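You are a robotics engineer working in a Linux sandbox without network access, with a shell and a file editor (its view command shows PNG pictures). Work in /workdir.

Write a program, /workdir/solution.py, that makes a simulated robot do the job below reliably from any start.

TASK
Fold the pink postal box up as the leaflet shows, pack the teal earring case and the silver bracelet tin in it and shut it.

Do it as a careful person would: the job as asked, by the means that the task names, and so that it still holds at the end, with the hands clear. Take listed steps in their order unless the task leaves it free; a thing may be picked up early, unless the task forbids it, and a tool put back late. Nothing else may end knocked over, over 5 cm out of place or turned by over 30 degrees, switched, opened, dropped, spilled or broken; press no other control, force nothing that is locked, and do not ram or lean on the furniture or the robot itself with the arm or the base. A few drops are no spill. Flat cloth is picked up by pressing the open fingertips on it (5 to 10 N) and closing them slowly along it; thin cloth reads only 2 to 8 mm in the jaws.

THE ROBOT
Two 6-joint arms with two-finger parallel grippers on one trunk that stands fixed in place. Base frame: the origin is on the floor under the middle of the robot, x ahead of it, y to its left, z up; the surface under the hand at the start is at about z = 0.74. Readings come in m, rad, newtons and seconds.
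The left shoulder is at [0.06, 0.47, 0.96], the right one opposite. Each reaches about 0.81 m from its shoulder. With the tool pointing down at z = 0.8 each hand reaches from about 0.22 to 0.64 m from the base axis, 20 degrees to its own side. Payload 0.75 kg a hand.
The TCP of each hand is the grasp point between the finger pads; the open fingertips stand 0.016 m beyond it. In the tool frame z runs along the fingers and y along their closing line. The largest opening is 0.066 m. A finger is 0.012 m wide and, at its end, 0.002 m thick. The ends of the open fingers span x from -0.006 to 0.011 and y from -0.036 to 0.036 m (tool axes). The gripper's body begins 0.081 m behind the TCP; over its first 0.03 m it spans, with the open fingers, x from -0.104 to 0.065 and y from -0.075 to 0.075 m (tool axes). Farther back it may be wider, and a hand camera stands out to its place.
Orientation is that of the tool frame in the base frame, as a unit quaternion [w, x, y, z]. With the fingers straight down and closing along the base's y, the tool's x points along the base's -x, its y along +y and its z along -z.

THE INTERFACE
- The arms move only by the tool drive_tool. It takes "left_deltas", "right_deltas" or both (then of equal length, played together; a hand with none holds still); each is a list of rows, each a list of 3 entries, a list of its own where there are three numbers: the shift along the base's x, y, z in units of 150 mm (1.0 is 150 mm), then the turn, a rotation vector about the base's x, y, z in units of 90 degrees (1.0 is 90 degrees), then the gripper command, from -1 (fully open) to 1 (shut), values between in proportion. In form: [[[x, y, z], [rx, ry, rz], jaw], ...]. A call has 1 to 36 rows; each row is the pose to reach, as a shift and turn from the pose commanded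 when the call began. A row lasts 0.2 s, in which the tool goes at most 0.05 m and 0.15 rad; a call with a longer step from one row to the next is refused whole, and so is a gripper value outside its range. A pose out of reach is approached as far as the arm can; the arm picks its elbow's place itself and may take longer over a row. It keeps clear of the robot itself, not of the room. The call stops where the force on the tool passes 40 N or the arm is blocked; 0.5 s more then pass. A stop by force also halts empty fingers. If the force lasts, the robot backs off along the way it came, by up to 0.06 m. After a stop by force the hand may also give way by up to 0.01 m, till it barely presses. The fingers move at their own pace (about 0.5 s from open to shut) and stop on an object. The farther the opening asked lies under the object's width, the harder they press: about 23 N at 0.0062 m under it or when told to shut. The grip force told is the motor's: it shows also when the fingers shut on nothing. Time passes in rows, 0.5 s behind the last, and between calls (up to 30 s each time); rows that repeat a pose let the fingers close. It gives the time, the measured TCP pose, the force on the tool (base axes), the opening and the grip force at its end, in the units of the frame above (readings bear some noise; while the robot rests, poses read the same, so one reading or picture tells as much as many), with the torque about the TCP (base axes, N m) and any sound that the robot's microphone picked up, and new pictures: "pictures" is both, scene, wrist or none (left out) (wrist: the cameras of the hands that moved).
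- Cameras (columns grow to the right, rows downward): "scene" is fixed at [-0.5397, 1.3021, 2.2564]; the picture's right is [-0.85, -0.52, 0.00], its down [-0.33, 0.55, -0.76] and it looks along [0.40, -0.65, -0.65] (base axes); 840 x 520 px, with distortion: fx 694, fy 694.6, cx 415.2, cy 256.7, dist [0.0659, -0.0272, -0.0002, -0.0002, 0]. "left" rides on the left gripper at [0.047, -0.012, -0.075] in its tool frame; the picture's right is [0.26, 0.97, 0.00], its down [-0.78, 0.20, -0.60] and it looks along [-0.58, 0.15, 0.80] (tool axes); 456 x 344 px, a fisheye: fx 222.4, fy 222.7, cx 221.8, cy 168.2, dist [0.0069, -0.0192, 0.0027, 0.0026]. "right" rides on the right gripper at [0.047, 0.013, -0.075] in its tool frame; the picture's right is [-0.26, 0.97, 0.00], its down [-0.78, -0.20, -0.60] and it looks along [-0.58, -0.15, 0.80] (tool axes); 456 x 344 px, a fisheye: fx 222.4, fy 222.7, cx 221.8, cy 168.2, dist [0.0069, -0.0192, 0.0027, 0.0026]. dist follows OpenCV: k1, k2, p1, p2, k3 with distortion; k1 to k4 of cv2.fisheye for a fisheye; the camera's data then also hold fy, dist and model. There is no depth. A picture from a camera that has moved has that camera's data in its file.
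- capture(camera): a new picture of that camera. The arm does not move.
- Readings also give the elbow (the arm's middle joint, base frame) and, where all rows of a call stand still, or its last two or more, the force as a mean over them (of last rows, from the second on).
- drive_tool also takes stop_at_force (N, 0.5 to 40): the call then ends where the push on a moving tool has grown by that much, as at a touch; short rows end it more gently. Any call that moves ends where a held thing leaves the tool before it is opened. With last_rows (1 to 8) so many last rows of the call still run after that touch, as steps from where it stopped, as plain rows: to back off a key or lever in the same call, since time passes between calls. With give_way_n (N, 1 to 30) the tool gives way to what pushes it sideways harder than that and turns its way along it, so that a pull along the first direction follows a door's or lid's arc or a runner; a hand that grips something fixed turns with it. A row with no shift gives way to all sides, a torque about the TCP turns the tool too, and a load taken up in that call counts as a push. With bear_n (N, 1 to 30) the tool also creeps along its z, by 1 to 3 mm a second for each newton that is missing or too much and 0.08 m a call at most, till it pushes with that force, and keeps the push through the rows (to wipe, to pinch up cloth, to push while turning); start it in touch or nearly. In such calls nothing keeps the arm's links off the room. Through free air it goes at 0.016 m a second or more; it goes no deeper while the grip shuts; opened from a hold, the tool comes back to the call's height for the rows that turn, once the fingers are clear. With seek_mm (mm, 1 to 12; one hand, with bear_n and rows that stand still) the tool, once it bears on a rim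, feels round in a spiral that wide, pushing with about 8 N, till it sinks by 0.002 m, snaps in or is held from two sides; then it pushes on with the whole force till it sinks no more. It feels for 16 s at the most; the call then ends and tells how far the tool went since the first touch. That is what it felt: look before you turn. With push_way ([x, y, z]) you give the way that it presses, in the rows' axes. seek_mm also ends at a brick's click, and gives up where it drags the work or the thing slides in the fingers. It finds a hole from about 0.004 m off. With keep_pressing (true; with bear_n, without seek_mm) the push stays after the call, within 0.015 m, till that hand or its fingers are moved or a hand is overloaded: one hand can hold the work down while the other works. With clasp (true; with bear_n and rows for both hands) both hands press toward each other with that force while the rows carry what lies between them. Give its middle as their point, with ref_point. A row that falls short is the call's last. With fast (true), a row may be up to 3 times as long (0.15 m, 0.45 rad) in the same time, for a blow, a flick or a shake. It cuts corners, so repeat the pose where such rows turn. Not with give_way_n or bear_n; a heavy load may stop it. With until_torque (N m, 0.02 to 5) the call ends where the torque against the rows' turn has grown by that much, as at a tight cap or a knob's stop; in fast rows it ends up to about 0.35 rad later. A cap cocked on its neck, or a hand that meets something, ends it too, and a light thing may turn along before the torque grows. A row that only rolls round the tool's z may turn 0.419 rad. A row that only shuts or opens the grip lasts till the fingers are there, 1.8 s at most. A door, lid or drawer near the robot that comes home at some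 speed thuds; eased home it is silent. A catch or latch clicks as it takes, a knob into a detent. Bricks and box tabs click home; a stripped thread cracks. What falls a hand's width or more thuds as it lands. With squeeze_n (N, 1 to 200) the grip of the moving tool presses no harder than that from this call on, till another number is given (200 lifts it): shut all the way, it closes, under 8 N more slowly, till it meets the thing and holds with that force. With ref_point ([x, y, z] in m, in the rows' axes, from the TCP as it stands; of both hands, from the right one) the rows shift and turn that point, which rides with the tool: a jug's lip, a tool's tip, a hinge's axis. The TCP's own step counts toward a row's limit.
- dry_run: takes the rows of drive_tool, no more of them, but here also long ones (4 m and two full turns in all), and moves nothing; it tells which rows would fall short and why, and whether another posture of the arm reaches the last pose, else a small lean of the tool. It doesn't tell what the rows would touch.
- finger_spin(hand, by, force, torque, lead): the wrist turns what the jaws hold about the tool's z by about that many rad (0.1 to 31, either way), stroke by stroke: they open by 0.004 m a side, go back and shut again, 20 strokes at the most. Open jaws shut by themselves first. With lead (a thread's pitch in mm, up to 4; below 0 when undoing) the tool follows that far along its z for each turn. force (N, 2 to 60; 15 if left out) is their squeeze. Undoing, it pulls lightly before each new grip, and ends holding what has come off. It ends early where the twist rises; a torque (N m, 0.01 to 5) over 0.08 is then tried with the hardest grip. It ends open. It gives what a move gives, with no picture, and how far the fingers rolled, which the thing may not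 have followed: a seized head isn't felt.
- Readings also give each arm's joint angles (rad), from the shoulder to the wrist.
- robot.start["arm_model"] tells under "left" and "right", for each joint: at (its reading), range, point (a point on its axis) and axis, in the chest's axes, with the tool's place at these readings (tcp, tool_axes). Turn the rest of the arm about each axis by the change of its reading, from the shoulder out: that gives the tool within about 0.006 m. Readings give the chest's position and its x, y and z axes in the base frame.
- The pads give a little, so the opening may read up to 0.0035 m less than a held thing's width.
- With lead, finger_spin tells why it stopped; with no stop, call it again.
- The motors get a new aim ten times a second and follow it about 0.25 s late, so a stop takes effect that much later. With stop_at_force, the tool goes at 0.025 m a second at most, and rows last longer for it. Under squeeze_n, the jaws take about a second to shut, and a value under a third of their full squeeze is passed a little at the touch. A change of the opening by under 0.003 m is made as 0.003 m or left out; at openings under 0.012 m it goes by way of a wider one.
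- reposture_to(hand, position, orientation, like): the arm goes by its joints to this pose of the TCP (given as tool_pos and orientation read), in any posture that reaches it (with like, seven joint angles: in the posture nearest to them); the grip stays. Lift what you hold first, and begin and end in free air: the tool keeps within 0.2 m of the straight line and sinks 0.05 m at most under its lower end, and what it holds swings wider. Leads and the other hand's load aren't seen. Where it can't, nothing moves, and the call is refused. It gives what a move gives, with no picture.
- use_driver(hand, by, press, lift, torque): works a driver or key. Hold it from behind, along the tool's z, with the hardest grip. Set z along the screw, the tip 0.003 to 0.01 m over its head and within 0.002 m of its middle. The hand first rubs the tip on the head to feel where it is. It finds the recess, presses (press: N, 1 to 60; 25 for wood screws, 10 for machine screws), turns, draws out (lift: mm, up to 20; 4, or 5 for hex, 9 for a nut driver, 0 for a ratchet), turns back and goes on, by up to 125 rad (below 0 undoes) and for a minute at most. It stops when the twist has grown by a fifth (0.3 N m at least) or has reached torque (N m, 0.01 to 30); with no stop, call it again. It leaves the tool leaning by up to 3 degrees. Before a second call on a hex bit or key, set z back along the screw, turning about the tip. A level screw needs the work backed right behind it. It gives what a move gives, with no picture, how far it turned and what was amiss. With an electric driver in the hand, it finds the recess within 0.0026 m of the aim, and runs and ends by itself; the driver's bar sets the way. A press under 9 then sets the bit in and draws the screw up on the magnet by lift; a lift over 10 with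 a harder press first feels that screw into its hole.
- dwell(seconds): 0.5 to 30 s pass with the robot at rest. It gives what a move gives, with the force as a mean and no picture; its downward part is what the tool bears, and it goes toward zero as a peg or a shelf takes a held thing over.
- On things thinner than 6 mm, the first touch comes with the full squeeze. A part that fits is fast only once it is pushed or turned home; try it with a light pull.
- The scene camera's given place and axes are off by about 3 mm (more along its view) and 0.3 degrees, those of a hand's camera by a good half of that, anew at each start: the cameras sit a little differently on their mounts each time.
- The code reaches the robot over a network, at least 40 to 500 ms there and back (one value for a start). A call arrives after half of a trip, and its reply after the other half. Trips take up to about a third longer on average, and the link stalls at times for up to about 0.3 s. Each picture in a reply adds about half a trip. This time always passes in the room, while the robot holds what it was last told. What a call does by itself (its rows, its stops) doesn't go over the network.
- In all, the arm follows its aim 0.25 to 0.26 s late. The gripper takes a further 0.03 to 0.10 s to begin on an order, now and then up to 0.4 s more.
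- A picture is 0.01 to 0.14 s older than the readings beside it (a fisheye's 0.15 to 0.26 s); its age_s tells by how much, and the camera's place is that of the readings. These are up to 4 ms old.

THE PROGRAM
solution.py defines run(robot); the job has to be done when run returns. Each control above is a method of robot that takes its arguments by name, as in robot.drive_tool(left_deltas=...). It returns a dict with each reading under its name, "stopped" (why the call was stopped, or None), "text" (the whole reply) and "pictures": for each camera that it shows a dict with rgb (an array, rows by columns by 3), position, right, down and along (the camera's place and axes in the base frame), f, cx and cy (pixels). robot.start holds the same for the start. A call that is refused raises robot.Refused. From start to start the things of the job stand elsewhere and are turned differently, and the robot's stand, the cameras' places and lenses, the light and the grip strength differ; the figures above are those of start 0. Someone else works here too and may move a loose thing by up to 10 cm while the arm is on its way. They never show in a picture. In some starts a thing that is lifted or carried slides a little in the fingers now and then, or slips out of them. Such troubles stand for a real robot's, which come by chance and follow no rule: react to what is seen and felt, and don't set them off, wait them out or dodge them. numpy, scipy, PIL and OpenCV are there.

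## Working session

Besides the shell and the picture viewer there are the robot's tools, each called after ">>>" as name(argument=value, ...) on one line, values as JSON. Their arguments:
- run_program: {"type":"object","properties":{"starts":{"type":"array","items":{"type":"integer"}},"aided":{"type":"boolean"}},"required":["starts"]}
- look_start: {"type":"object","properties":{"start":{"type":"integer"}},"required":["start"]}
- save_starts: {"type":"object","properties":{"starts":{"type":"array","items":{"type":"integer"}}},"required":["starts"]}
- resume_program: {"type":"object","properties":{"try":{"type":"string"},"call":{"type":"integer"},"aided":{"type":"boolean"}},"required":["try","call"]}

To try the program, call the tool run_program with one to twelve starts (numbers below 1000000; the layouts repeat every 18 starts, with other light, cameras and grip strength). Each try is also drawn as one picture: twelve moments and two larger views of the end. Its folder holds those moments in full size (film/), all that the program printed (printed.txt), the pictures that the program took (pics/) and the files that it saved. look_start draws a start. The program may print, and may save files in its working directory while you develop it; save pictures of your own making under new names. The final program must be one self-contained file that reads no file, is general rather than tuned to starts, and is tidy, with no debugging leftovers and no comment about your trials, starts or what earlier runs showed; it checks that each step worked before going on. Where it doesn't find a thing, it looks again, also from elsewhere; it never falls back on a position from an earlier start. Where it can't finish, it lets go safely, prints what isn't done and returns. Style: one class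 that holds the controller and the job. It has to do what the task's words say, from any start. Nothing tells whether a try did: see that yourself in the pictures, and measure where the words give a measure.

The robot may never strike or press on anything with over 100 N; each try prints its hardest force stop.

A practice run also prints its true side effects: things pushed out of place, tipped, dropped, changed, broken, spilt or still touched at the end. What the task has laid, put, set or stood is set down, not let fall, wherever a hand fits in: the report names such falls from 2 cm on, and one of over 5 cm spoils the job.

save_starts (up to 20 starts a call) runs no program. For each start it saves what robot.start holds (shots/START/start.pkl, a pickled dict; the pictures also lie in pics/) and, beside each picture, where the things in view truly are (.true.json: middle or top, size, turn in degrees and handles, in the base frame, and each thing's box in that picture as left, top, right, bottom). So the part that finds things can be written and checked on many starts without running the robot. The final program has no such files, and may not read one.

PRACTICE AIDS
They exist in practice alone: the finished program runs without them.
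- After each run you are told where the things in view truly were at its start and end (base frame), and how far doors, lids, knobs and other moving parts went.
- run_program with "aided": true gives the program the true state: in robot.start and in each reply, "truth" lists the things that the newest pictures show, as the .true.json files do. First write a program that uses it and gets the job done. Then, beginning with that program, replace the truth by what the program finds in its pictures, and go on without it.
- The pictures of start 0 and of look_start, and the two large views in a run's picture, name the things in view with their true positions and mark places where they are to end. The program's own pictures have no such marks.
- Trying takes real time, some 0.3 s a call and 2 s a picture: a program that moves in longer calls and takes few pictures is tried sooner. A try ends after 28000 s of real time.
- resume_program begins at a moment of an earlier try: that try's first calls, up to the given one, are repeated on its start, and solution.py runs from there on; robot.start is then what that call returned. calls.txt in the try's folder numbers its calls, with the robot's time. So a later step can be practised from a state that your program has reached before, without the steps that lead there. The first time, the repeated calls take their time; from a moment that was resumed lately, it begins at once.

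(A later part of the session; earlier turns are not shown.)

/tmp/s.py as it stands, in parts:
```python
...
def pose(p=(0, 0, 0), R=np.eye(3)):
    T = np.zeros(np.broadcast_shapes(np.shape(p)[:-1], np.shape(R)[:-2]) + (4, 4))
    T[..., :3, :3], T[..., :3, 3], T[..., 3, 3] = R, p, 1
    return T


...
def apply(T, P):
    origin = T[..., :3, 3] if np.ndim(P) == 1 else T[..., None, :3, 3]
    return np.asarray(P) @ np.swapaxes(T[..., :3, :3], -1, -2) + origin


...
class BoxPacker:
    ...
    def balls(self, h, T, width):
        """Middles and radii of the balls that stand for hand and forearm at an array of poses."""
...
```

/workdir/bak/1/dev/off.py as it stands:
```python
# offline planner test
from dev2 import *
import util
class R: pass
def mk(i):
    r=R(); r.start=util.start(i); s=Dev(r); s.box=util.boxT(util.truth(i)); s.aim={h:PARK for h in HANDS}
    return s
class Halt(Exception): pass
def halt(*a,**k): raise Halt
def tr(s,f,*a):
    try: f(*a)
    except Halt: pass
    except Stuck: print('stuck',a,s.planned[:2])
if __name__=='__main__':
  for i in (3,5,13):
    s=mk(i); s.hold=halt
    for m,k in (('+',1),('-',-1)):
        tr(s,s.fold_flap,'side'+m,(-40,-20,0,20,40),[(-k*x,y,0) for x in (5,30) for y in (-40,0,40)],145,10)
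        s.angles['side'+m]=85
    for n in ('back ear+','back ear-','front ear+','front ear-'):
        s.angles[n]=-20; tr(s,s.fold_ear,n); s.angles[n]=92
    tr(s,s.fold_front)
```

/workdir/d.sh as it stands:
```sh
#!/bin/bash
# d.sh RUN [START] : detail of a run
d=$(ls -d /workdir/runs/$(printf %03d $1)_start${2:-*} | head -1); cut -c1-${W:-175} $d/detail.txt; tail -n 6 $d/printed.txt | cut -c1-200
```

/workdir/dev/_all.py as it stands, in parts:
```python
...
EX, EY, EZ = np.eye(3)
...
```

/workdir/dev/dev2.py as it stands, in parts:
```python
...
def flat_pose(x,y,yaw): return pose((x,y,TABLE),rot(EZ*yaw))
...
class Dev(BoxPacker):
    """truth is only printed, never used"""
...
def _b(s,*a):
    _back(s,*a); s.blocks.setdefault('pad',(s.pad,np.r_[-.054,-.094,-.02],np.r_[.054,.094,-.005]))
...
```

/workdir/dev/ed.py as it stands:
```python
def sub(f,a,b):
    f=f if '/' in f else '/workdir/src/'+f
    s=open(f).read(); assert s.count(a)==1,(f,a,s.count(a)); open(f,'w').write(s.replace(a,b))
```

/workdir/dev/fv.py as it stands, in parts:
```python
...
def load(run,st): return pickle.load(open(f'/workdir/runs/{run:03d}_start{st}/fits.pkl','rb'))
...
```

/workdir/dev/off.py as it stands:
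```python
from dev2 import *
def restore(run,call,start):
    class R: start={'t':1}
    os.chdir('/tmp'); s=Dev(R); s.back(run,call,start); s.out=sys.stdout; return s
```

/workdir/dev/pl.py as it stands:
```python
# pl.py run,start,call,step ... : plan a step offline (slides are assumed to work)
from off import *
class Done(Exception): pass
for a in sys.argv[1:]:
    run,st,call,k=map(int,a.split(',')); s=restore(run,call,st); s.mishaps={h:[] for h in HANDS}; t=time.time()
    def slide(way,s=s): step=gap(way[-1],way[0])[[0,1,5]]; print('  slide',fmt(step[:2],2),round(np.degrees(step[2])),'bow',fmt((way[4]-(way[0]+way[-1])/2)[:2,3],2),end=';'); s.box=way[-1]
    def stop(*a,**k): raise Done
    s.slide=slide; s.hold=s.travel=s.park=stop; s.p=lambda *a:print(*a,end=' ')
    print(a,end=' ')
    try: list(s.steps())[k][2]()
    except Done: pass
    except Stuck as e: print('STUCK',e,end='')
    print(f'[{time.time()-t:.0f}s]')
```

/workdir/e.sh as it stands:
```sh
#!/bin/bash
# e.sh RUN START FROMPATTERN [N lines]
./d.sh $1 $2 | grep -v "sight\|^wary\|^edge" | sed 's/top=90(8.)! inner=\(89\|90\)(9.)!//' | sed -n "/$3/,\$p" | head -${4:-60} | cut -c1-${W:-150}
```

```bash
cd /workdir && cat src/e_look.py
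```

```text
    # ---------------------------------------------------------------- seeing

    def camera(self, h, q, c=None):
        c = self.calib[h] if c is None else c
        return self.true_pose(h, q, c) @ self.mount[h] @ nudge(c[14:])

    def view(self, h):
        """What hand h's camera shows now, with the robot masked out."""
        pic = (self.now.get('pictures') or {}).get(h) or self.call('capture', camera=h)['pictures'][h]
        q, g = self.ik(h, camera_pose(pic) @ inv(self.mount[h])), OTHER[h]
        view = View(pic, self.camera(h, q), h, q)
        finger = FINGER + EY * self.now[h + '_grip_width'] / 2
        fingers = [apply(self.true_pose(h, q), finger * [1, k, 1]) for k in (1, -1)]
        balls = list(zip(*self.balls(g, self.tool(g), self.now[g + '_grip_width'])))
        balls += [((PLATFORM[1][0] - x, y, np.mean(PLATFORM, 0)[2]), .025)
                  for x in (.025, .06, .1) for y in np.arange(-.6, .61, .025)]
        if self.load:
            balls.append((apply(self.tool(self.load.hand) @ inv(self.load.grip), EZ * ITEM_HEIGHT / 2), .032))
        view.hide_robot(fingers, *map(np.array, zip(*balls)))
        return view

    @staticmethod
    def match_box(views, angles, middle, span, yaws, cell):
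        pieces = [apply(f, o) for f, o in zip(panel_frames(angles).values(), FINE_OUTLINES)]
        return match(views, [(lambda view: view.card, TABLE, pieces)], middle, span, yaws, cell, .03,
                     views[0].T[:3, 3] - [*middle, TABLE])

    def match_near(self, view, angles, span, turns):
        yaws = heading(self.box) + np.radians(np.linspace(-turns, turns, max(17, turns // 2)))
        return self.match_box([view], angles, self.box[:2, 3], span, yaws, .004)[0]

    @staticmethod
    def match_leaflet(views):
        """The leaflet is known by its rows of pink drawings and its foot, whose middle is its place."""
        rows = ((.045, (-.1, .1), .07), (.135, (-.15, -.05, .05, .15), .055), (.215, (-.15, -.05, .05, .15), .055))
        layers = [(lambda view: view.card, TABLE + v * np.cos(LEAFLET_LEAN),
                   [oblong(u, v * np.sin(LEAFLET_LEAN), size, .035) for u in us]) for v, us, size in rows]
        layers.append((lambda view: -2 * view.wood, TABLE, [oblong(0, .03, LEAFLET[0], .06)]))
        return match(views, layers, (.55, 0), (.4, .65), np.radians(np.arange(-180, 0, 3)), .007, .025)

    @staticmethod
    def match_pad(views):
        layers = [(quality, TABLE + PAD[2], [oblong(0, 0, *PAD[:2])])
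                  for quality in (lambda view: np.where(view.dark, 1, -view.wood), lambda view: view.teal)]
        return match(views, layers, (.55, 0), (.33, .65), np.radians(np.arange(0, 180, 4)), .005, .025)

    @staticmethod
    def match_desk(views):
        rim = [oblong(k * DESK[0], 0, .008, DESK[1]) for k in (-.5, .5)]
        rim += [oblong(0, k * DESK[1], DESK[0], .008) for k in (-.5, .5)]
        yaws = np.radians(np.arange(-60, 61))
        return match(views, [(View.edginess, TABLE, rim)], (.6, 0), (.25, .45), yaws, .007, .025)

    def find_blank(self, views):
        """Sightings of the flat blank. Its colour leaves the yaw in doubt, so its edges decide among the guesses."""
        guesses = [self.match_box(views, self.angles, (.45, 0), (.3, .55), np.radians([yaw - 5, yaw, yaw + 5]), .008)
                   for yaw in range(0, 360, 15)]
        for box, _ in sorted(guesses, key=lambda guess: -guess[1])[:12]:
            self.box = box
            sightings = [sighting for view in views for sighting in self.sight(view, .006)]
            if len(sightings) > 2:
                return sightings
        return []

    def survey(self):
        """Find the blank, the leaflet and the pad, and learn the arms' errors from views of the blank."""
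        self.sync({h: self.ik(h, raised(T, max(0, 1.08 - T[2, 3]))) for h in HANDS for T in [self.reading(h)]})
        views = []
        for gazes in (((.3, .22, 20, 28), (.28, .19, 0, 0), (.3, .42, -25, 20), (.3, .42, 0, 0)),
                      ((.36, .45, 40, 10), (.4, .3, -50, 0), (.22, .25, -10, -8), (.3, .42, -10, 35))):
            for x, y, yaw, tilt in gazes:
                aims = {h: pose((x, -s * y, 1.1), turn(EZ, -s * yaw) @ turn(-EY, tilt) @ DOWN) for h, s in SIDE.items()}
                self.play({h: self.swing(h, [self.ik(h, T)], OPEN) for h, T in aims.items()}, pictures='wrist')
                views += [self.view(h) for h in HANDS]
            sightings = self.find_blank(views)
            if sightings and self.match_pad(views)[1] > .25 and self.match_leaflet(views)[1] > .25:
                break
        if not sightings:
            raise Stuck('the blank is not to be seen')
        self.calibrate(sightings)
        self.mark_out(views, .035)
        self.study()
        known = self.mark_out(views, .008)
        desk, contrast = self.match_desk(views + [view for view, *_ in self.sightings.pop()[1]])
        self.note('desk', desk[:2, 3].round(3), np.degrees(heading(desk)).round(), round(contrast, 2))
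        if contrast > .05 and (np.abs(apply(inv(desk), known))[:, :2] < np.divide(DESK, 2) + .015).all():
            self.desk = ConvexHull(np.r_[known, apply(desk, oblong(0, 0, *np.subtract(DESK, .05)))][:, :2]).equations
        for view in views[-2:]:
            self.lens[view.hand], view.cover = view, view.hidden

    def mark_out(self, views, margin):
        """Note what the hands and the box must keep off. Returns points that must be on the desk."""
        for view in views:
            view.T = self.camera(view.hand, view.q)
        (self.pad, _), (leaflet, contrast) = self.match_pad(views), self.match_leaflet(views)
        self.note('marks', self.pad, _, leaflet, contrast)
        self.blocks['pad'] = self.pad, -np.r_[PAD[:2], 0] / 2 - margin / 2, np.r_[PAD[:2], .054] / 2 + margin / 2
        corners = [apply(self.box, oblong(0, 0, .19, .14)), apply(self.box, np.outer((-.13, .17), EY)),
                   apply(self.pad, oblong(0, 0, *PAD[:2]))]
        if contrast > .2:
            half = LEAFLET[0] / 2
            self.blocks['leaflet'] = leaflet @ pose(R=rot(-EX * LEAFLET_LEAN)), \
                np.array([-half, 0, 0]) - margin, np.array([half, .17, LEAFLET[1]]) + margin
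            corners.append(apply(leaflet, oblong(0, .05, 2 * half, .1)))
        self.desk = ConvexHull(np.concatenate(corners)[:, :2]).equations
        return np.concatenate(corners)

    def viewpoints(self, target, distances):
        """Hand poses (box frame) whose camera has the target in the clear part of its picture."""
        around = range(0, 360, 30)
        tilt, azimuth, roll, distance = np.array(list(product((5, 20, 35, 50), around, around, distances))).T
        R = turn(EZ, azimuth) @ turn(EY, tilt) @ DOWN @ turn(EZ, roll)
        T = pose(target - R @ unit([-.35, 0, 1]) * distance[:, None], R)
        widths = OPEN * np.array([1, 1, .55, .1])       # the narrow ones keep card from between the fingers
        task = self.task(np.stack([T] + [raised(T, -.03)] * 3, 1), np.zeros(len(T)), widths, [{}] * 4, 0)
        return task._replace(paths=task.paths[:, :2], widths=widths[:2])

    def study(self):
        """Calibrate on close views of the flat blank from postures that differ much; it must lie still meanwhile."""
        for _ in range(3):
            sightings, spots = [], self.viewpoints(np.array([0, .03, 0]), (.13, .16, .2))
            for h in HANDS:
                self.park(OTHER[h])
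                i, cost = self.ranked(h, self.box, spots)
                poses = self.box @ spots.paths[i[cost < cost[0] + 1], 0]
                q, chosen = self.ik(h, poses) * [2, 2, 2, 1, 1, .5], [0]
                for _ in range(6):
                    chosen.append(np.linalg.norm(q[:, None] - q[chosen], axis=2).min(1).argmax())
                for k in sorted(chosen, key=lambda k: q[k, 5]):
                    self.travel(h, poses[k], OPEN, pictures='wrist')
                    sightings += self.sight(self.view(h), .004)
            if sightings:
                view, seen, _ = max(sightings[:4], key=lambda sighting: np.linalg.det(sighting[2]))
                self.travel(view.hand, self.true_pose(view.hand, view.q), OPEN, pictures='wrist')
                again = self.sight(self.view(view.hand), .004)
                shift = [gap(v.T @ inv(s), view.T @ inv(seen))[:2] for v, s, _ in again]
                self.note('still', shift, [s[0].hand[0] for s in sightings])
                if again and np.linalg.norm(shift) < .005:
                    return self.calibrate(sightings)
            for h in HANDS:
                self.park(h)
            self.box = self.match_box([self.view(h) for h in HANDS], self.angles, self.box[:2, 3], .15,
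                                      heading(self.box) + np.radians(np.arange(-45, 46, 3)), .006)[0]
        raise Stuck('the blank cannot be measured')

    def sight(self, view, off):
        """Where the flat blank shows a view's camera to have stood (box frame), and the weight of that."""
        doubt = np.r_[[1e-5] * (len(NAMES) + 2), [off] * 3, [6 * off] * 3]
        guesses = self.box, self.match_near(view, self.angles, .05, 9)
        fit = max((fit_box([view], box, self.angles, doubt) for box in guesses), key=SCORE)
        self.note('sight', view, fit)
        if fit.share < .6 or fit.count < 40:
            return []
        seen = inv(fit.box) @ fit.cameras[0]
        floor = np.array([.0007] * 3 + [.002] * 3) * max(1, seen[2, 3] / .25) ** 2
        spread = np.linalg.inv(fit.info[-6:, -6:] - .99 * np.diag(doubt[-6:] ** -2)) + np.diag(floor ** 2)
        return [(view, seen, np.linalg.inv(np.linalg.cholesky(spread)))]

    def calibrate(self, sightings):
        """Fit the errors of both arms, and the blank's place, to the sightings of this and of earlier places."""
        self.sightings.append((self.box, sightings))
        scale = np.r_[CALIB_DOUBT, CALIB_DOUBT, [.05, .05, .2] * len(self.sightings)]

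        def unpack(x):
            steps = (x * scale)[40:].reshape(-1, 3)
            boxes = [slid(box, step) for (box, _), step in zip(self.sightings, steps)]
            return dict(zip(HANDS, (x * scale)[:40].reshape(2, 20))), boxes

        def errors(x):
            calib, boxes = unpack(x)
            return np.concatenate([x] + [weight @ gap(self.camera(view.hand, view.q, calib[view.hand]), box @ seen)
                                         for box, (_, group) in zip(boxes, self.sightings)
                                         for view, seen, weight in group])

        fit = least_squares(errors, np.zeros(len(scale)), loss='soft_l1', f_scale=2, max_nfev=12)
        self.calib, boxes = unpack(fit.x)
        self.box = boxes[-1]
        self.note('calib', fit.fun[len(scale):])

    def doubt(self, slack, loose, views=0):
        """How far the box's place, its angles and the cameras may be off."""
        angles = [12 if name in loose else 2 if self.angles[name] and name not in self.locked else .01
                  for name in LINKS]
        return np.r_[slack, slack, 6 * slack, np.radians(angles), ([.0015] * 3 + [.007] * 3) * views]

    @staticmethod
    def try_angles(views, best, name, low, high, doubt):
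        for guess in np.linspace(low, high, int((high - low) / 20) + 2):
            if abs(guess - best.angles[name]) > 12:
                best = max(best, fit_box(views, best.box, {**best.angles, name: guess}, doubt), key=SCORE)
        return best

    def estimate(self, views, box, angles, slack, wary=False):
        """The box's pose and angles that fit the views best. Loose creases are tried over their whole range;
        so are, if wary, those that move a panel whose edges do not show where they should."""
        doubt = self.doubt(slack, self.loose, len(views))
        best = fit_box(views, box, angles, doubt)
        for name, (low, high) in self.loose.items():
            best = self.try_angles(views, best, name, low, high, doubt)
        for name in LINKS if wary and best.share > .5 else ():
            moved = [panel for panel in best.misfits if name in lineage(panel)]
            if moved and name not in self.locked:
                doubt = self.doubt(slack, [name, *moved, *self.loose], len(views))
                fit = self.try_angles(views, best, name, -30 * ('ear' in name), 100, doubt)
                self.note('wary', name, np.round(fit.score - best.score), round(fit.angles[name]))
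                best = fit if fit.score > best.score + 12 else best
        rolled = best.angles['top'] + best.angles['inner']       # two creases too close to be told apart
        best.angles.update(top=rolled / 2, inner=rolled / 2)
        return best

    def look(self, h, slack=.004):
        """Take the box's pose as hand h sees it; that cancels what is left of the arm's error."""
        view = self.view(h)
        fit = self.estimate([view], self.box, self.angles, slack)
        self.note('look', [view], fit)
        if fit.share < .55:
            other = self.estimate([view], self.match_near(view, self.angles, .13, 40), self.angles, .01)
            self.note('other', round(other.share, 2), np.round(other.score - fit.score), gap(other.box, self.box)[:2].round(3))
            better = other.share > fit.share + .15 and other.score > fit.score + 25
            missing = fit.share < .25 and fit.count > 40 * fit.share and len(self.mishaps[h]) < 2
            if missing or better and np.linalg.norm(gap(other.box, self.box)) > .015:
                raise Stuck('the box is not where it was')
        if fit.share > .3:
            self.box = view.T @ inv(fit.cameras[0]) @ fit.box
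            self.angles.update({name: fit.angles[name] for name in self.loose})

    def overlook(self, distances, hands):
        """Two views from where the box's place and its loose creases show best; from different sides if by one hand."""
        frames, known = box_frames(self.box, self.angles), np.diag(self.doubt(.002, self.loose) ** -2.)
        middles = {name: apply(f, o.mean(0)) for name, f, o in zip(NAMES, frames, FINE_OUTLINES)}
        target, views = np.mean([middles[name] for name in ['floor', *self.loose]], 0), []
        spots = self.viewpoints(apply(inv(self.box), target), distances)
        for h in hands:
            self.let_go(h)
        order = sorted(hands, key=lambda h: self.tool(h)[2, 3])
        for h in order[0], order[-1]:
            i, cost = (a[:500:8] for a in self.ranked(h, self.box, spots))
            poses, infos = self.box @ spots.paths[i, 0], []
            if h == order[-1]:
                approaches = np.stack([poses, raised(poses, .1)], 1)
                cost = cost + 4 * self.crowding(h, approaches, OPEN, OTHER[h], self.tool(OTHER[h])[None], OPEN)[:, 0]
            for view in views:
                alike = unit((poses @ self.mount[h])[:, :3, 3] - target) @ unit(view.T[:3, 3] - target)
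                cost = cost + (np.maximum(0, alike - .6) / .25) ** 2
            for T in poses:
                *_, ends, J, _ = self.lens[h].slopes(frames, T @ self.mount[h])
                infos.append(known + (J.T * np.where(ends, .1, .03)) @ J)
            k = np.argmax(np.linalg.slogdet(infos)[1] - 3 * cost - .4 * np.abs(self.ik(h, poses) - self.aim[h]).max(1))
            self.travel(h, poses[k], OPEN)
            known = infos[k]
            if len(hands) == 1:
                views.append(self.view(h))
        return views or [self.view(h) for h in hands]

    def inspect(self, slack=.008, hands=HANDS):
        """Measure the box's place and angles afresh; look again from farther off where it does not show as thought."""
        for distances, span, turns in (((.16, .21), .13, 40), ((.26, .31), .13, 40), ((.2, .36), .2, 180)):
            views = self.overlook(distances, hands)
            fit = self.estimate(views, self.box, self.angles, slack, True)
            if fit.share < .7:
                fit = max([fit] + [self.estimate(views, self.match_near(view, angles, span, turns), angles, .01, True)
                                   for view in views for angles in (self.angles, self.former)], key=SCORE)
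            self.note('inspect', views, fit)
            if fit.share > .4:
                self.box, self.angles = fit.box, {name: a if abs(a) > 2.5 else 0. for name, a in fit.angles.items()}
            if fit.share > .6:
                self.loose = {}
                return
        raise Stuck('the box cannot be made out')
```

```bash
cd /workdir/dev && cat > /tmp/q.py <<'E'
import sys; sys.path.insert(0,'/workdir/dev')
from off import *
s=restore(112,438,215)
print(s.desk)
log,_=pickle.load(open('/workdir/runs/112_start215/log.pkl','rb'))
for name,_,r,e in log[1:]:
    if r.get('stopped') and e['n']>440:
        T=e['tool']['right']; P,rad=s.balls('right',T[None],.02)
        print(e['n'],'tip',T[:3,3],'wrist',P[0,-4],'elbow',r['right_elbow'],'F',r['right_contact_force'],'off',(P[0,-4,:2]@s.desk[:,:2].T+s.desk[:,2]).round(3))
E
python3 /tmp/q.py
```

```text
[[-0.707  0.707 -0.433]
 [ 0.707  0.707 -0.953]
 [-0.707 -0.707  0.203]
 [ 0.707 -0.707 -0.717]]
452 tip [ 0.529 -0.266  0.859] wrist [ 0.597 -0.416  0.972] elbow [0.3269, -0.4389, 1.106] F [12.4, 1.3, -3.3] off [-1.149 -0.825  0.075 -0.001]
455 tip [ 0.524 -0.265  0.876] wrist [ 0.602 -0.411  0.988] elbow [0.3261, -0.4369, 1.108] F [6.2, 1.7, -0.5] off [-1.149 -0.818  0.068 -0.001]
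468 tip [ 0.556 -0.256  0.812] wrist [ 0.595 -0.419  0.922] elbow [0.3391, -0.439, 1.0809] F [11.5, 1.1, -4.8] off [-1.15  -0.828  0.078 -0.   ]
471 tip [ 0.531 -0.259  0.829] wrist [ 0.6   -0.415  0.932] elbow [0.3379, -0.4381, 1.0829] F [6.3, 0.9, -1.4] off [-1.151 -0.822  0.072  0.001]
485 tip [ 0.533 -0.275  0.862] wrist [ 0.576 -0.438  0.97 ] elbow [0.317, -0.45, 1.1251] F [10.5, 1.0, -3.0] off [-1.15  -0.855  0.105 -0.   ]
488 tip [ 0.516 -0.275  0.882] wrist [ 0.583 -0.432  0.985] elbow [0.3158, -0.4481, 1.1271] F [4.8, 0.9, -1.1] off [-1.151 -0.846  0.096  0.001]
502 tip [ 0.516 -0.296  0.873] wrist [ 0.557 -0.46   0.98 ] elbow [0.3031, -0.4619, 1.146] F [10.5, 0.9, -4.1] off [-1.152 -0.884  0.134  0.002]
505 tip [ 0.501 -0.296  0.886] wrist [ 0.561 -0.456  0.99 ] elbow [0.302, -0.46, 1.1469] F [-2.6, 3.3, -3.4] off [-1.152 -0.878  0.128  0.002]
519 tip [ 0.56  -0.273  0.841] wrist [ 0.573 -0.446  0.941] elbow [0.3239, -0.454, 1.1129] F [7.9, 1.1, -4.1] off [-1.153 -0.863  0.113  0.003]
522 tip [ 0.527 -0.276  0.858] wrist [ 0.573 -0.447  0.952] elbow [0.321, -0.454, 1.1188] F [-4.5, 6.5, -19.9] off [-1.154 -0.863  0.113  0.004]
```

```bash
cd /workdir/dev && cat > /tmp/q.py <<'E'
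import sys; sys.path.insert(0,'/workdir/dev')
from off import *
import re
out=[]
for d in sorted(glob.glob('/workdir/runs/11[2]_start*')+glob.glob('/workdir/runs/10[126]_start*')):
    run,st=map(int,re.findall(r'(\d+)_start(\d+)',d)[0])
    try: states=pickle.load(open(d+'/states.pkl','rb'))
    except Exception: continue
    k=sorted(k for k in states if k!='lens')[0]
    s=restore(run,k,st)
    line=[l for l in open(d+'/detail.txt') if l.startswith('desk')][-1]
    v=[float(x) for x in re.findall(r'-?\d+\.?\d*',line.split(' ',2)[2])]
    D=flat_pose(v[0],v[1],np.radians(v[2]))
    log,_=pickle.load(open(d+'/log.pkl','rb')); m=np.full(3,-9.)
    for h in HANDS:
        T=np.array([e['tool'][h] for _,_,r,e in log[1:]]); P,r=s.balls(h,T,OPEN); Q=apply(inv(D),P)
        m=np.maximum(m,[(Q[...,0]+r).max()-.4,(Q[...,1]+r).max()-.6,(-Q[...,1]+r).max()-.6])
    out.append((st%18,st,v,m.round(3),len(s.desk)))
for o in sorted(out,key=lambda o:o[:2]): print(*o)
E
python3 /tmp/q.py
```

```text
Traceback (most recent call last):
  File "/tmp/q.py", line 11, in <module>
    line=[l for l in open(d+'/detail.txt') if l.startswith('desk')][-1]
         ~~~~~~~~~~~~~~~~~~~~~~~~~~~~~~~~~~~~~~~~~~~~~~~~~~~~~~~~~~^^^^
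IndexError: list index out of range
```

```bash
cd /workdir/dev && sed -i "s/    line=\[l for l in open(d+'\/detail.txt') if l.startswith('desk')\]\[-1\]/    line=([l for l in open(d+'\/detail.txt') if l.startswith('desk')] or [''])[-1]\n    if not line: continue/" /tmp/q.py && python3 /tmp/q.py
```

```text
0 54 [0.544, -0.035, 1.0, 0.11] [-0.338 -0.048 -0.129] 4
0 72 [0.537, -0.028, -1.0, 0.1] [-0.322 -0.068 -0.112] 4
0 198 [0.537, -0.028, 0.0, 0.12] [-0.298 -0.046 -0.118] 4
1 55 [0.635, -0.021, 0.0, 0.18] [-0.371 -0.07  -0.079] 4
2 56 [0.628, -0.035, -1.0, 0.13] [-0.394 -0.061 -0.117] 4
2 74 [0.635, -0.035, 0.0, 0.15] [-0.387 -0.056 -0.125] 5
2 200 [0.635, -0.035, -1.0, 0.18] [-0.379 -0.061 -0.113] 4
3 57 [0.53, -0.028, 1.0, 0.13] [-0.28  -0.056 -0.037] 4
4 40 [0.53, 0.273, 46.0, 0.08] [-0.332 -0.095 -0.06 ] 4
4 58 [0.53, 0.28, 46.0, 0.08] [-0.34  -0.1   -0.056] 4
4 202 [0.53, 0.28, 46.0, 0.1] [-0.308 -0.1   -0.055] 4
5 59 [0.677, -0.07, 0.0, 0.14] [-0.4   -0.021 -0.161] 4
6 42 [0.537, 0.287, 45.0, 0.12] [-0.301 -0.104 -0.043] 4
6 204 [0.537, 0.287, 45.0, 0.13] [-0.317 -0.102 -0.044] 4
7 61 [0.635, -0.028, 0.0, 0.16] [-0.404 -0.063 -0.118] 4
8 44 [0.635, -0.035, -1.0, 0.18] [-0.338 -0.062 -0.112] 4
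9 63 [0.635, -0.035, -1.0, 0.16] [-0.362 -0.062 -0.117] 4
10 46 [0.53, 0.287, 45.0, 0.1] [-0.322 -0.109 -0.041] 4
10 82 [0.53, 0.28, 45.0, 0.1] [-0.213 -0.104 -0.087] 4
10 208 [0.53, 0.28, 46.0, 0.12] [-0.322 -0.101 -0.059] 4
11 65 [0.607, 0.273, 45.0, 0.1] [-0.332 -0.044 -0.007] 4
11 83 [0.6, 0.28, 45.0, 0.12] [-0.334 -0.054  0.003] 4
11 209 [0.6, 0.28, 45.0, 0.1] [-0.336 -0.054  0.002] 4
12 48 [0.53, 0.21, 45.0, 0.12] [-0.313 -0.055 -0.136] 4
12 84 [0.53, 0.21, 45.0, 0.13] [-0.311 -0.055  0.008] 4
12 210 [0.537, 0.21, 45.0, 0.12] [-0.323 -0.049  0.003] 4
13 67 [0.537, 0.28, 45.0, 0.15] [-0.346 -0.099 -0.   ] 4
13 85 [0.537, 0.273, 45.0, 0.14] [-0.355 -0.092 -0.052] 4
13 211 [0.537, 0.28, 45.0, 0.13] [-0.359 -0.098 -0.047] 4
14 50 [0.6, 0.21, 45.0, 0.11] [-0.359 -0.004 -0.157] 5
14 86 [0.6, 0.203, 46.0, 0.09] [-0.34   0.003 -0.062] 4
14 212 [0.607, 0.21, 45.0, 0.11] [-0.351  0.    -0.048] 5
15 69 [0.572, 0.245, 46.0, 0.13] [-0.357 -0.046 -0.012] 4
15 87 [0.572, 0.252, 45.0, 0.11] [-0.321 -0.054  0.007] 4
15 213 [0.572, 0.245, 46.0, 0.12] [-0.292 -0.046 -0.012] 4
16 52 [0.607, 0.28, 45.0, 0.11] [-0.348 -0.05  -0.176] 5
16 70 [0.607, 0.28, 45.0, 0.1] [-0.364 -0.049  0.001] 5
16 214 [0.607, 0.28, 45.0, 0.1] [-0.324 -0.047 -0.195] 4
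17 53 [0.509, 0.308, 45.0, 0.12] [-0.309 -0.138 -0.083] 4
17 71 [0.502, 0.315, 45.0, 0.13] [-0.289 -0.148 -0.003] 4
17 215 [0.509, 0.308, 45.0, 0.12] [-0.311 -0.138  0.023] 4
```

```bash
cd /workdir && cat > /tmp/x.py <<'E'
from ed import sub
sub('e_look.py',"""np.subtract(DESK, .05)))][:, :2]).equations
""","""np.subtract(DESK, .05)))][:, :2]).equations
            for k in (-1, 1):       # the desk may stand against a wall
                self.blocks['wall', k] = desk @ pose(k * (DESK[1] / 2 + 1.015) * EY), -np.ones(3), np.ones(3)
""")
E
PYTHONPATH=dev python3 /tmp/x.py; ./e.sh 112 211 'packing the ear' 32; ./e.sh 112 212 'packing the brac' 28; cat src/e_pack.py
```

```text
== packing the earring case #405 t=1205 real=802
  locate #406 case 0.64 at 0.660,-0.147 err -3,-1,1
  locate #406  tin 0.79 at 0.579,-0.109 err -2,-1,25
plan right 1.7 at 0.32,0.07,212
pack #406 right -40 -30 7 2.726935629796663
  locate #408 case 0.65 at 0.660,-0.147 err -3,-1,-1
RECOVER 411 None []
off #413 left 0 [0.3 0.5 1.  1.  1.  1.  1.  1.  1.  1.  2.  2.  2.  2.  2.  2.  2.  2. ]
off #414 right 0 [0.  0.7 7.  7.  5.6 1.1 1.  1.  1.  1.7 8.  8.  8.  2.8 2.  2.  2.  5.7]
  inspect #421  sh 0.85 n 661 err 3,0,0,-0.4 
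== packing the earring case #421 t=1252 real=820
  locate #422 case 0.66 at 0.659,-0.148 err -4,-2,1
  locate #422  tin 0.82 at 0.579,-0.109 err -2,-1,25
plan right 2.1 at 0.32,0.07,212
pack #422 right 40 30 -7 1.3398163793149667
  locate #424 case 0.73 at 0.660,-0.147 err -3,-1,-1
  look #431 r sh 0.73 n 96 err 3,-1,0,-0.1 
  locate #438 case 0.65 at 0.347,0.088 err -4,0,-1
  look #438 l sh 0.73 n 279 err 5,-3,-1,-0.1 
  inspect #443  sh 0.71 n 353 err 1,0,0,-0.7  eB+=88(85)
== packing the bracelet tin #443 t=1318 real=850
  locate #444  tin 0.89 at 0.581,-0.107 err -2,-1,25
plan right 1.1 at 0.32,0.08,211
pack #444 right -20 -10 0 0.0252400032630408
  locate #445  tin 0.82 at 0.581,-0.107 err -2,-1,25
  look #452 r sh 0.80 n 85 err 0,-0,1,-0.7 
  locate #461  tin 0.71 at 0.296,0.059 err -4,1,39
  look #461 l sh 0.86 n 353 err 3,-3,-2,-0.2 
  inspect #465  sh 0.76 n 464 err 4,-1,0,0.0 
== shutting the lid #465 t=1373 real=874
plan right 0.5 at 0.32,0.08,212
shut #465 right [ 0.  0.  0. -1.] [  0.   0. -30.   1.]
== packing the bracelet tin #403 t=1217 real=786
  locate #404  tin 0.92 at 0.657,-0.261 err 0,-1,5
slide #404 left 0.0 by -0.02,-0.09,0
  look #406 l sh 0.19 n 19 err 6,-11,-1,-8.5 
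other #406 0.61 49.0 [0.031 0.017]
RECOVER 406 None []
off #408 right 1 [0.6 0.5 1.  1.  1.  1.  1.  1.  1.  1.  2.  2.  2.  2.  2.  2.  2.  2. ]
off #409 left 0 [0.  0.5 1.  1.  1.  1.  1.  1.  1.  1.  2.  2.  2.  2.  2.  2.  2.  2. ]
  inspect #416  sh 0.78 n 523 err 1,-1,0,-0.1 top=90(86) inner=90(93) flap=48(51) eB+=88(83)!
== packing the bracelet tin #416 t=1254 real=806
  locate #417  tin 0.89 at 0.657,-0.261 err -0,-1,5
slide #417 left 0.0 by -0.06,-0.06,0
  look #420 l sh 0.71 n 87 err 2,-4,-1,0.1 
  inspect #430  sh 0.73 n 460 err -0,-0,0,0.1  flap=53(51)
plan right 0.0 at 0.34,0.05,220
pack #430 right -20 -20 0 0.02241584887385034
  locate #433  tin 0.80 at 0.654,-0.260 err -3,-0,5
  look #441 r sh 0.82 n 96 err -1,-1,-1,0.4 
  locate #450  tin 0.79 at 0.365,0.071 err -1,2,-6
  look #450 l sh 0.75 n 201 err 1,-2,-0,0.6 
  inspect #454  sh 0.79 n 522 err -1,0,0,-0.1  w-=0(99)!
== shutting the lid #454 t=1362 real=860
plan right 0.8 at 0.34,0.05,220
shut #454 right [ 15.   0. -20.  -1.] [-15.   0. -30.   1.]
  look #455 l sh 0.71 n 246 err 1,-1,-1,0.3 
lack #461 l-1,2,3 r-1,1,-2
lack #462 l-1,0,-1 r-0,2,-1
lack #463 l-1,-0,0 r-1,-5,3

    # ---------------------------------------------------------------- packing

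    def ground(self, P):
        """Height of what lies under points: the box's floor, the pad or the desk."""
        on = [(np.abs(apply(inv(T), P))[..., :2] < half).all(-1)
              for T, half in ((self.box, (.085, .06)), (self.pad, np.divide(PAD[:2], 2)))]
        return TABLE + np.select(on, (CARD, PAD[2]), 0)

    def locate(self, name, view, span):
        """Take an item's pose from a view, if it shows there."""
        (yaws, looks), T = ITEMS[name], self.items.get(name, self.pad)
        for reach, cell in ((span, .002), (.014, .0008)):
            top = self.ground(T[:3, 3]) + ITEM_HEIGHT
            T, contrast = match([view], [(quality, top, pieces) for quality, pieces in looks], T[:2, 3], reach,
                                np.radians(yaws), cell, .004)
        self.note('locate', name, view, T, contrast)
        if contrast < .37 or any(np.linalg.norm((self.box @ U - T)[:2, 3]) < .035 for U in self.packed.values()):
            return False
        self.items[name], half = raised(T, self.ground(T[:3, 3]) - TABLE), ITEM_WIDTH / 2 * (EX + EY)
        self.blocks[name] = self.items[name], -half, half + ITEM_HEIGHT * EZ
        return True

    def find(self, name):
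        """Look for an item where it was last, then round that place from farther off; returns the view of it."""
        last = self.items.get(name, self.pad)[:3, 3]
        around = [(.28, last + reach * way) for reach in (.09, .2) for way in CIRCLE[::6]]
        for distance, target in [(.22, last), (.32, last), *around]:
            spots = self.viewpoints(apply(inv(self.box), target), (distance,))
            eyes = apply(self.box @ spots.paths[:, 0], self.mount['left'][:3, 3])
            slant = np.linalg.norm((eyes - target)[:, :2], axis=1)
            plan = self.choose(self.box, spots._replace(costs=spots.costs + (3 * slant / distance) ** 2))
            if plan.cost < 12:
                self.travel(plan.hand, self.box @ spots.paths[plan.path, 0], OPEN, pictures='wrist')
                view = self.view(plan.hand)
                if self.locate(name, view, .3):
                    return view
        raise Stuck(f'the {name} is not to be seen')

    def handling(self, places, grips, costs, touching):
        """Task of coming down with each of the grips on each of the places (item poses in the box frame)."""
        T = (places[:, None] @ grips).reshape(-1, 4, 4)
        return self.task(np.stack([raised(T, .07), T], 1), costs.ravel(), np.full(2, OPEN), [{}, {}], touching)

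    def pack(self, name):
        """Set an item down on the box's floor. One that is gripped more aslant than the box allows
        comes down on an edge and turns flat between the fingers."""
        T, low, high = self.blocks['pad']
        self.blocks['pad'] = T, low - .01 * EZ, np.r_[high[:2], -.005]      # sunk: it bars the box, not the fingers
        if self.stowed(name):
            return
        del self.blocks[name]
        x, y, _ = (inv(self.box) @ self.items[name])[:3, 3]
        if abs(x) < .075 and abs(y) < .05:
            side = np.sign(next((-T[0, 3] for T in self.packed.values()), x))
            return self.drag(np.array([x, y, 0]), np.array([side * BERTH, .003, 0]))
        lean, ramp = np.array(list(product(range(-50, 51, 10), (0, -7, 7)))).T
        grips = by_tip(EZ * (3 + np.abs(ramp[:, None]) / 2) * MM, turn(EX, ramp) @ DOWN @ turn(EY, lean))
        turns = pose(R=turn(EZ, np.arange(0, 360, 90 if len(ITEMS[name][0]) > 1 else 15)))
        slant = (lean / 50) ** 2 + (ramp / 5) ** 2
        take = self.handling(inv(self.box) @ self.items[name] @ turns, grips, np.zeros((len(turns), len(grips))), .02)
        h = self.choose(self.box, take).hand
        effort = np.full((len(turns), len(grips)), 99.)
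        order, cost = self.ranked(h, self.box, take)
        effort.flat[take.picks[order]] = cost
        change = effort.min(0) + ((lean[:, None] - lean) / 17) ** 2 + 99 * (ramp[:, None] != ramp)
        taken = [T[0, 3] for T in self.packed.values()]
        beside = [-np.sign(x) * np.clip(ITEM_WIDTH + .011 - abs(x), BERTH, .046) for x in taken]
        places = np.array([pose((x, .003, CARD), turn(EZ, yaw)) for yaw in (0, 180) for x in beside or (-BERTH, BERTH)])
        put = self.handling(places, grips, np.tile(change.min(1) + slant, (len(places), 1)), .02)
        put = put._replace(hands=[h], costs=put.costs - put.costs.min())
        path = self.arrange(put).path
        place, j = divmod(put.picks[path], len(grips))
        x = places[place, 0, 3]
        k = change[j].argmin()
        self.note('pack', h, lean[k], lean[j], ramp[k], effort.min(0)[k])
        if effort[:, k].min() > 12:
            raise Stuck(f'the {name} is out of reach')
        self.park(OTHER[h])
        self.take(h, name, turns[effort[:, k].argmin()] @ grips[k])
        self.travel(h, self.box @ raised(put.paths[path, 1], .11), pictures='wrist')
        self.look(h)
        inward = self.box[:3, 0] * (np.sign(x) * BERTH - x)
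        self.set_down(h, self.box @ put.paths[path, 1], grips[j], abs(lean[k] - lean[j]), inward)
        self.stowed(name)

    def drag(self, start, goal):
        """Draw an item that lies in the box to its place, under a fingertip."""
        task = self.holds([(*(start + .012 * unit(goal - start))[:2] / MM, 0)], height=CARD + ITEM_HEIGHT)
        paths = np.concatenate([task.paths, pose(goal - start) @ task.paths], 1)
        task, presses = self.task(paths, task.costs, np.zeros(2), [{}, {}], .012), self.presses()
        plan = self.arrange(task, presses)
        self.hold(OTHER[plan.hand], presses.paths[plan.others[0], -1], 9)
        self.hold(plan.hand, task.paths[plan.path, 0], 4)
        self.show('drag', plan.hand)
        self.run_stroke(plan.hand, [(task.paths[plan.path, 1], 0., 2 * unit(goal - start) - 4 * EZ)], .02)
        self.show('drag', plan.hand)

    def stowed(self, name):
        """Look for an item, and count it as packed if it lies on the box's floor, clear of wings and flap."""
        view = self.find(name)
        if np.linalg.norm((self.items[name] - self.box)[:2, 3]) < .08:
            self.look(view.hand)
        else:
            for other in ITEMS.keys() - {name, *self.packed}:
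                self.locate(other, view, .3)
        T = inv(self.box) @ self.items[name]
        if (np.abs(T[:2, 3] - (0, .006)) < (.041, .021)).all():
            self.packed[name] = T
            del self.blocks[name]
        return name in self.packed

    def take(self, h, name, grip):
        """Look at an item from just above it, grip it and lift it."""
        before = self.items[name]
        self.travel(h, raised(before @ grip @ pose(-.035 * EZ), .04), OPEN, pictures='wrist')
        seen = self.locate(name, self.view(h), .05)
        self.blocks.pop(name, None)
        off = gap(self.items[name], before)
        off[5] = (off[5] + np.pi / 4) % (np.pi / 2) - np.pi / 4
        if not seen or np.linalg.norm(off[:2]) > .02 or abs(off[5]) > .25:
            raise Stuck(f'the {name} is not where it was')
        T = shifted(before, off) @ grip
        self.move(h, raised(T, .025))
        self.settle(h)
        self.move(h, T, .04)
        self.settle(h, 2 * MM, 1)
        self.move(h, T, .3, 0., rest=5)
        self.show('grip', h)
        if abs(self.now[h + '_grip_width'] - ITEM_WIDTH) > .008:
            raise Stuck(f'the {name} is not in the fingers')
        self.load = Load(h, name, T, grip)
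        self.move(h, raised(T, .04))

    def set_down(self, h, T, grip, tilt=0, shift=np.zeros(3)):
        """Lower the load to the hand pose T, press it flat, shift it just above the ground and let it go."""
        self.move(h, raised(T, .012 + ITEM_WIDTH * np.sin(np.radians(tilt)) / 2))
        self.settle(h)
        if self.now[h + '_grip_width'] < ITEM_WIDTH - .012:
            raise Stuck(f'the {self.load.name} has slipped out')
        self.move(h, T, .02, push=(0, 0, -3 - tilt / 6), rest=4)
        if np.linalg.norm(shift) > .002:
            ways, T = (raised(T, .003), pose(shift) @ raised(T, .003)), pose(shift) @ T
            self.follow(h, [(U, 0., np.zeros(3)) for U in ways] + [(T, 0., -2 * EZ)], .02, 3)
        self.show('down', h)
        self.items[self.load.name], self.load = T @ inv(grip), None
        self.move(h, T, .3, self.now[h + '_grip_width'] + .008, rest=4)
        self.show('free', h)
        self.move(h, raised(T, .11))

    def put_back(self):
        """Set what a hand still holds down where it was taken; what has fallen is sought under the hand."""
        h, name, source, grip = self.load
        if self.now[h + '_grip_width'] > ITEM_WIDTH - .012:
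            self.move(h, raised(self.tool(h), .03), width=0.)
            self.travel(h, raised(source, .05))
            self.set_down(h, source, grip)
        else:
            self.items[name], self.load = slid(self.tool(h) @ inv(grip)), None
            self.move(h, raised(self.tool(h), .08), width=OPEN)
```

```bash
cd /workdir && ./e.sh 112 198 'locking the' 62;  ./e.sh 112 202 'shutting the' 50 | grep -v '^lack';  ./e.sh 112 208 'raising the back' 16
```

```text
== locking the inner wall #255 t=800 real=505
slide #255 right 0.0 by -0.00,-0.03,0
  look #257 r sh 0.85 n 126 err 0,0,0,-0.3 
  inspect #265  sh 0.85 n 470 err -1,1,0,0.1 top=10(17)! inner=10(2)!
plan left 5.4 at 0.32,-0.14,131
  stroke 15,0,30,1 hold -20,24 z 0.4,-0.1,-0.9
  look #266 r sh 0.88 n 131 err -1,1,0,-0.1 
  look #271 l sh 0.81 n 68 err -2,-0,0,-1.1 
   >> 290 stopped in row 4 (left hand): the force on the tool passed its limit at 40 N (the readings are from after the stop); the commanded pose is n
RECOVER 290 None []
off #293 left 0 [ 0.1  0.7  1.   1.1  1.2  1.3  1.4  7.3 10.5  2.4  2.1  2.4  3.8  4.4  3.1  7.9 22.2  6.3]
off #294 right 0 [0.  0.5 1.  1.  4.6 1.  1.  1.1 1.1 1.  2.4 2.1 2.  2.5 3.5 2.5 2.8 2.4]
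  inspect #301  sh 0.86 n 429 err -2,2,0,0.2 front=50(50) top=11(18)! inner=11(3)!
== locking the inner wall #301 t=898 real=580
slide #301 right 0.0 by 0.04,0.03,-60
  look #303 r sh 0.82 n 124 err 1,1,1,-0.3 
  inspect #311  sh 0.89 n 482 err -2,0,0,0.0 top=10(18)! inner=10(3)!
slide #311 right 0.0 by -0.00,-0.03,0
  look #313 r sh 0.67 n 93 err -1,-0,0,-0.2 
  inspect #321  sh 0.91 n 490 err -1,-0,0,-0.1 top=9(18)! inner=9(3)!
plan right 2.3 at 0.37,-0.14,69
  stroke -30,0,-10,1 hold -1,28 z -0.1,-0.7,-0.7
  look #323 l sh 0.90 n 169 err -1,-1,-0,-0.1 
  look #327 r sh 0.93 n 142 err -1,-1,-0,-0.0 
  stroke 0 hold 68,-62 z -0.4,-0.4,-0.8
  look #349 l sh 0.66 n 59 err 1,-2,-0,-0.2 
   >> 355 heard: click, click
press #359 True 2
  inspect #367  sh 0.85 n 516 err -1,0,0,0.0 
== raising a wing #367 t=1108 real=752
slide #367 right 0.0 by -0.02,-0.03,-84
  look #369 r sh 0.86 n 54 err -0,-2,-0,0.1 
   >> 375 left hand out of reach, approached as far as the arm can: row 27 (row 27: the arm would meet the robot's body; short by 0.009 m and 0.0 rad)
RECOVER 375 None []
off #377 right 0 [0.2 0.5 1.  1.1 1.  1.7 1.  1.  1.  1.  2.  2.  2.1 7.3 3.1 2.  2.  2. ]
off #378 left 0 [ 0.9  2.5  5.9  5.2  4.7  4.6 14.6  8.5  4.1  5.1 10.  12.  20.6 32.4 32.3 32.5 20.8 12.4]
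  inspect #386  sh 0.87 n 494 err -0,-3,0,0.1 
== raising a wing #386 t=1170 real=798
plan left 1.1 at 0.34,-0.16,343
  stroke -20,10,-45,1 hold 52,148 z -0.1,0.2,-1.0
  look #388 r sh 0.83 n 65 err 1,-2,-0,0.2 
  look #391 l sh 0.80 n 69 err 1,-3,0,0.3 
  look #399 l sh 0.65 n 23 err 1,-2,-1,0.8 w-=25(24)
reached #402 163 0 1,-2,1
reached #403 168 4 3,-3,-1
  inspect #409  sh 0.86 n 462 err 1,-2,0,0.1 w-=93(98)!
== raising a wing #409 t=1232 real=835
slide #409 right 0.0 by -0.04,0.06,12
  look #411 r sh 0.73 n 48 err 1,-3,0,-0.0 
  inspect #419  sh 0.88 n 425 err -0,-1,0,0.1 w-=93(98)!
plan left 1.2 at 0.30,-0.11,354
  stroke 20,10,45,-1 hold -25,148 z -0.2,0.3,-0.9
  look #421 r sh 0.87 n 67 err 0,-1,-0,-0.3 
  look #425 l sh 0.76 n 81 err 0,-2,1,0.0 
  look #433 l sh 0.75 n 69 err 0,-4,-1,-0.1 w+=23(24)
reached #436 160 0 -1,2,2
reached #437 170 6 -2,1,0
  inspect #443  sh 0.78 n 489 err 1,-1,0,0.0 w+=100(99)
== raising the flap #443 t=1332 real=903
slide #443 right 0.0 by 0.02,0.12,-12
  look #445 r sh 0.84 n 101 err -1,-4,0,-0.4 
  inspect #454  sh 0.74 n 396 err 1,-1,0,0.2 top=90(87) inner=90(92) w-=95(98)
== shutting the lid #471 t=1356 real=874
plan right 1.2 at 0.43,-0.02,138
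shut #471 right [15.  0. 30. -1.] [-15.   0.  30.   1.]
  look #472 l sh 0.83 n 121 err 1,3,-1,0.1 
  inspect #492  sh 0.82 n 459 err 1,4,0,-0.0 back=89(90) lid=48(45) flap=53(53)
  inspect #508  sh 0.82 n 316 err 1,2,0,0.1 back=88(90) lid=68(66) flap=99(102)
lag #511 72 -4 0,1,0
lag #512 64 -9 -3,4,0
lag #513 59 -4 -8,7,5
lag #514 53 2 -6,6,8
  inspect #520  sh 0.87 n 377 err 1,1,0,-0.0 back=86(86) lid=75(75) flap=98(97)
== shutting the lid #520 t=1452 real=931
plan left 0.1 at 0.44,-0.01,137
lag #524 72 -4 2,-3,0
lag #525 64 -7 6,-6,-1
lag #526 59 -8 -8,8,-0
lag #527 53 -2 2,-3,6
  inspect #532  sh 0.83 n 306 err 2,0,0,-0.1 back=87(88) lid=89(95)!
END 534 t 1489.8 real 946
The box is folded, packed and shut.
== raising the back wall #390 t=1266 real=820
slide #390 left 0.0 by -0.12,0.03,48
  look #392 l sh 0.90 n 41 err 3,-2,0,0.0 
  inspect #400  sh 0.76 n 528 err 3,-5,0,0.2  flap=71(65)!
plan right 1.7 at 0.32,0.08,201
  stroke -20,0,-25,1 hold 1,10 z 0.4,0.1,-0.9
  look #401 l sh 0.79 n 203 err 2,-5,2,0.1 
  look #406 r sh 0.84 n 132 err 2,-2,1,-0.0 
  inspect #418  sh 0.75 n 420 err 2,-5,0,0.2  back=2(0) lid=-3(-0) flap=50(52) w+=101(96)!
== raising the back wall #418 t=1363 real=869
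plan right 0.8 at 0.32,0.08,201
  stroke 0,0,-12,-1 hold -30,-10 z 0.1,0.1,-1.0
  look #419 l sh 0.57 n 123 err 4,-4,0,-0.1 
  look #424 r sh 0.78 n 125 err 4,-5,-1,0.8 
  inspect #436  sh 0.81 n 640 err 3,-5,0,0.0  back=32(31) lid=-1(0) flap=46(47) w+=99(96)
== packing the earring case #436 t=1420 real=899
```

```bash
cd /workdir/dev && cat >> dev2.py <<'E'
def _b2(s,run,call,start=None):
    _b(s,run,call,start)
    import re
    d=glob.glob(f'/workdir/runs/{run:03d}_start'+('*' if start is None else str(start)))[0]
    line=([l for l in open(d+'/detail.txt') if l.startswith('desk')] or [''])[-1]
    if line and ('wall',1) not in s.blocks:
        v=[float(x) for x in re.findall(r'-?\d+\.?\d*',line.split(' ',2)[2])]; desk=flat_pose(v[0],v[1],np.radians(v[2]))
        for k in (-1,1): s.blocks['wall',k]=desk@pose(k*(DESK[1]/2+1.015)*EY),-np.ones(3),np.ones(3)
Dev.back=_b2
E
for a in 112,215 112,209 112,210 112,213 106,71 106,87 106,84 106,83; do r=${a%,*}; s=${a#*,}; c=$(grep '^== shutting' ../runs/${r}_start$s/detail.txt | head -1 | sed 's/.*#\([0-9]*\).*/\1/'); [ -n "$c" ] && python3 pl.py $r,$s,$c,16; done
```

```text
112,215,438,16   slide 0.06,-0.12 -12 bow 0.00,0.00;plan right 0.7 at 0.39,0.02,215 shut #438 right [  0.   0. -20.  -1.] [  0.   0. -30.   1.] [7s]
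112,209,498,16   slide -0.04,0.03 0 bow 0.00,0.00;plan right 4.9 at 0.37,0.06,224 shut #498 right [-15.   0. -20.  -1.] [ 15.   0. -30.   1.] [8s]
112,210,452,16   slide -0.00,-0.03 24 bow 0.00,0.00;plan left 0.3 at 0.37,-0.04,16 shut #452 left [ 15.   0. -20.   1.] [-15.   0.   0.  -1.] [9s]
112,213,459,16 plan right 2.4 at 0.31,0.09,221 shut #459 right [ 15.   0. -10.  -1.] [-15.   0. -45.   1.] [0s]
106,71,582,16   slide -0.00,-0.00 24 bow 0.00,0.00;plan left 0.2 at 0.41,-0.02,342 shut #582 left [ 0.  0. 10.  1.] [ 0.  0. 15. -1.] [9s]
106,87,459,16   slide 0.08,-0.12 -12 bow 0.00,0.00;plan right 1.1 at 0.40,-0.01,216 shut #459 right [-15.   0. -10.  -1.] [ 15.   0. -30.   1.] [5s]
106,84,447,16 plan right 0.1 at 0.38,-0.02,187 shut #447 right [ 0.  0.  0. -1.] [  0.   0. -15.   1.] [0s]
106,83,488,16 plan right 3.7 at 0.40,0.04,220 shut #488 right [-15.   0. -20.  -1.] [ 15.   0. -30.   1.] [3s]
```

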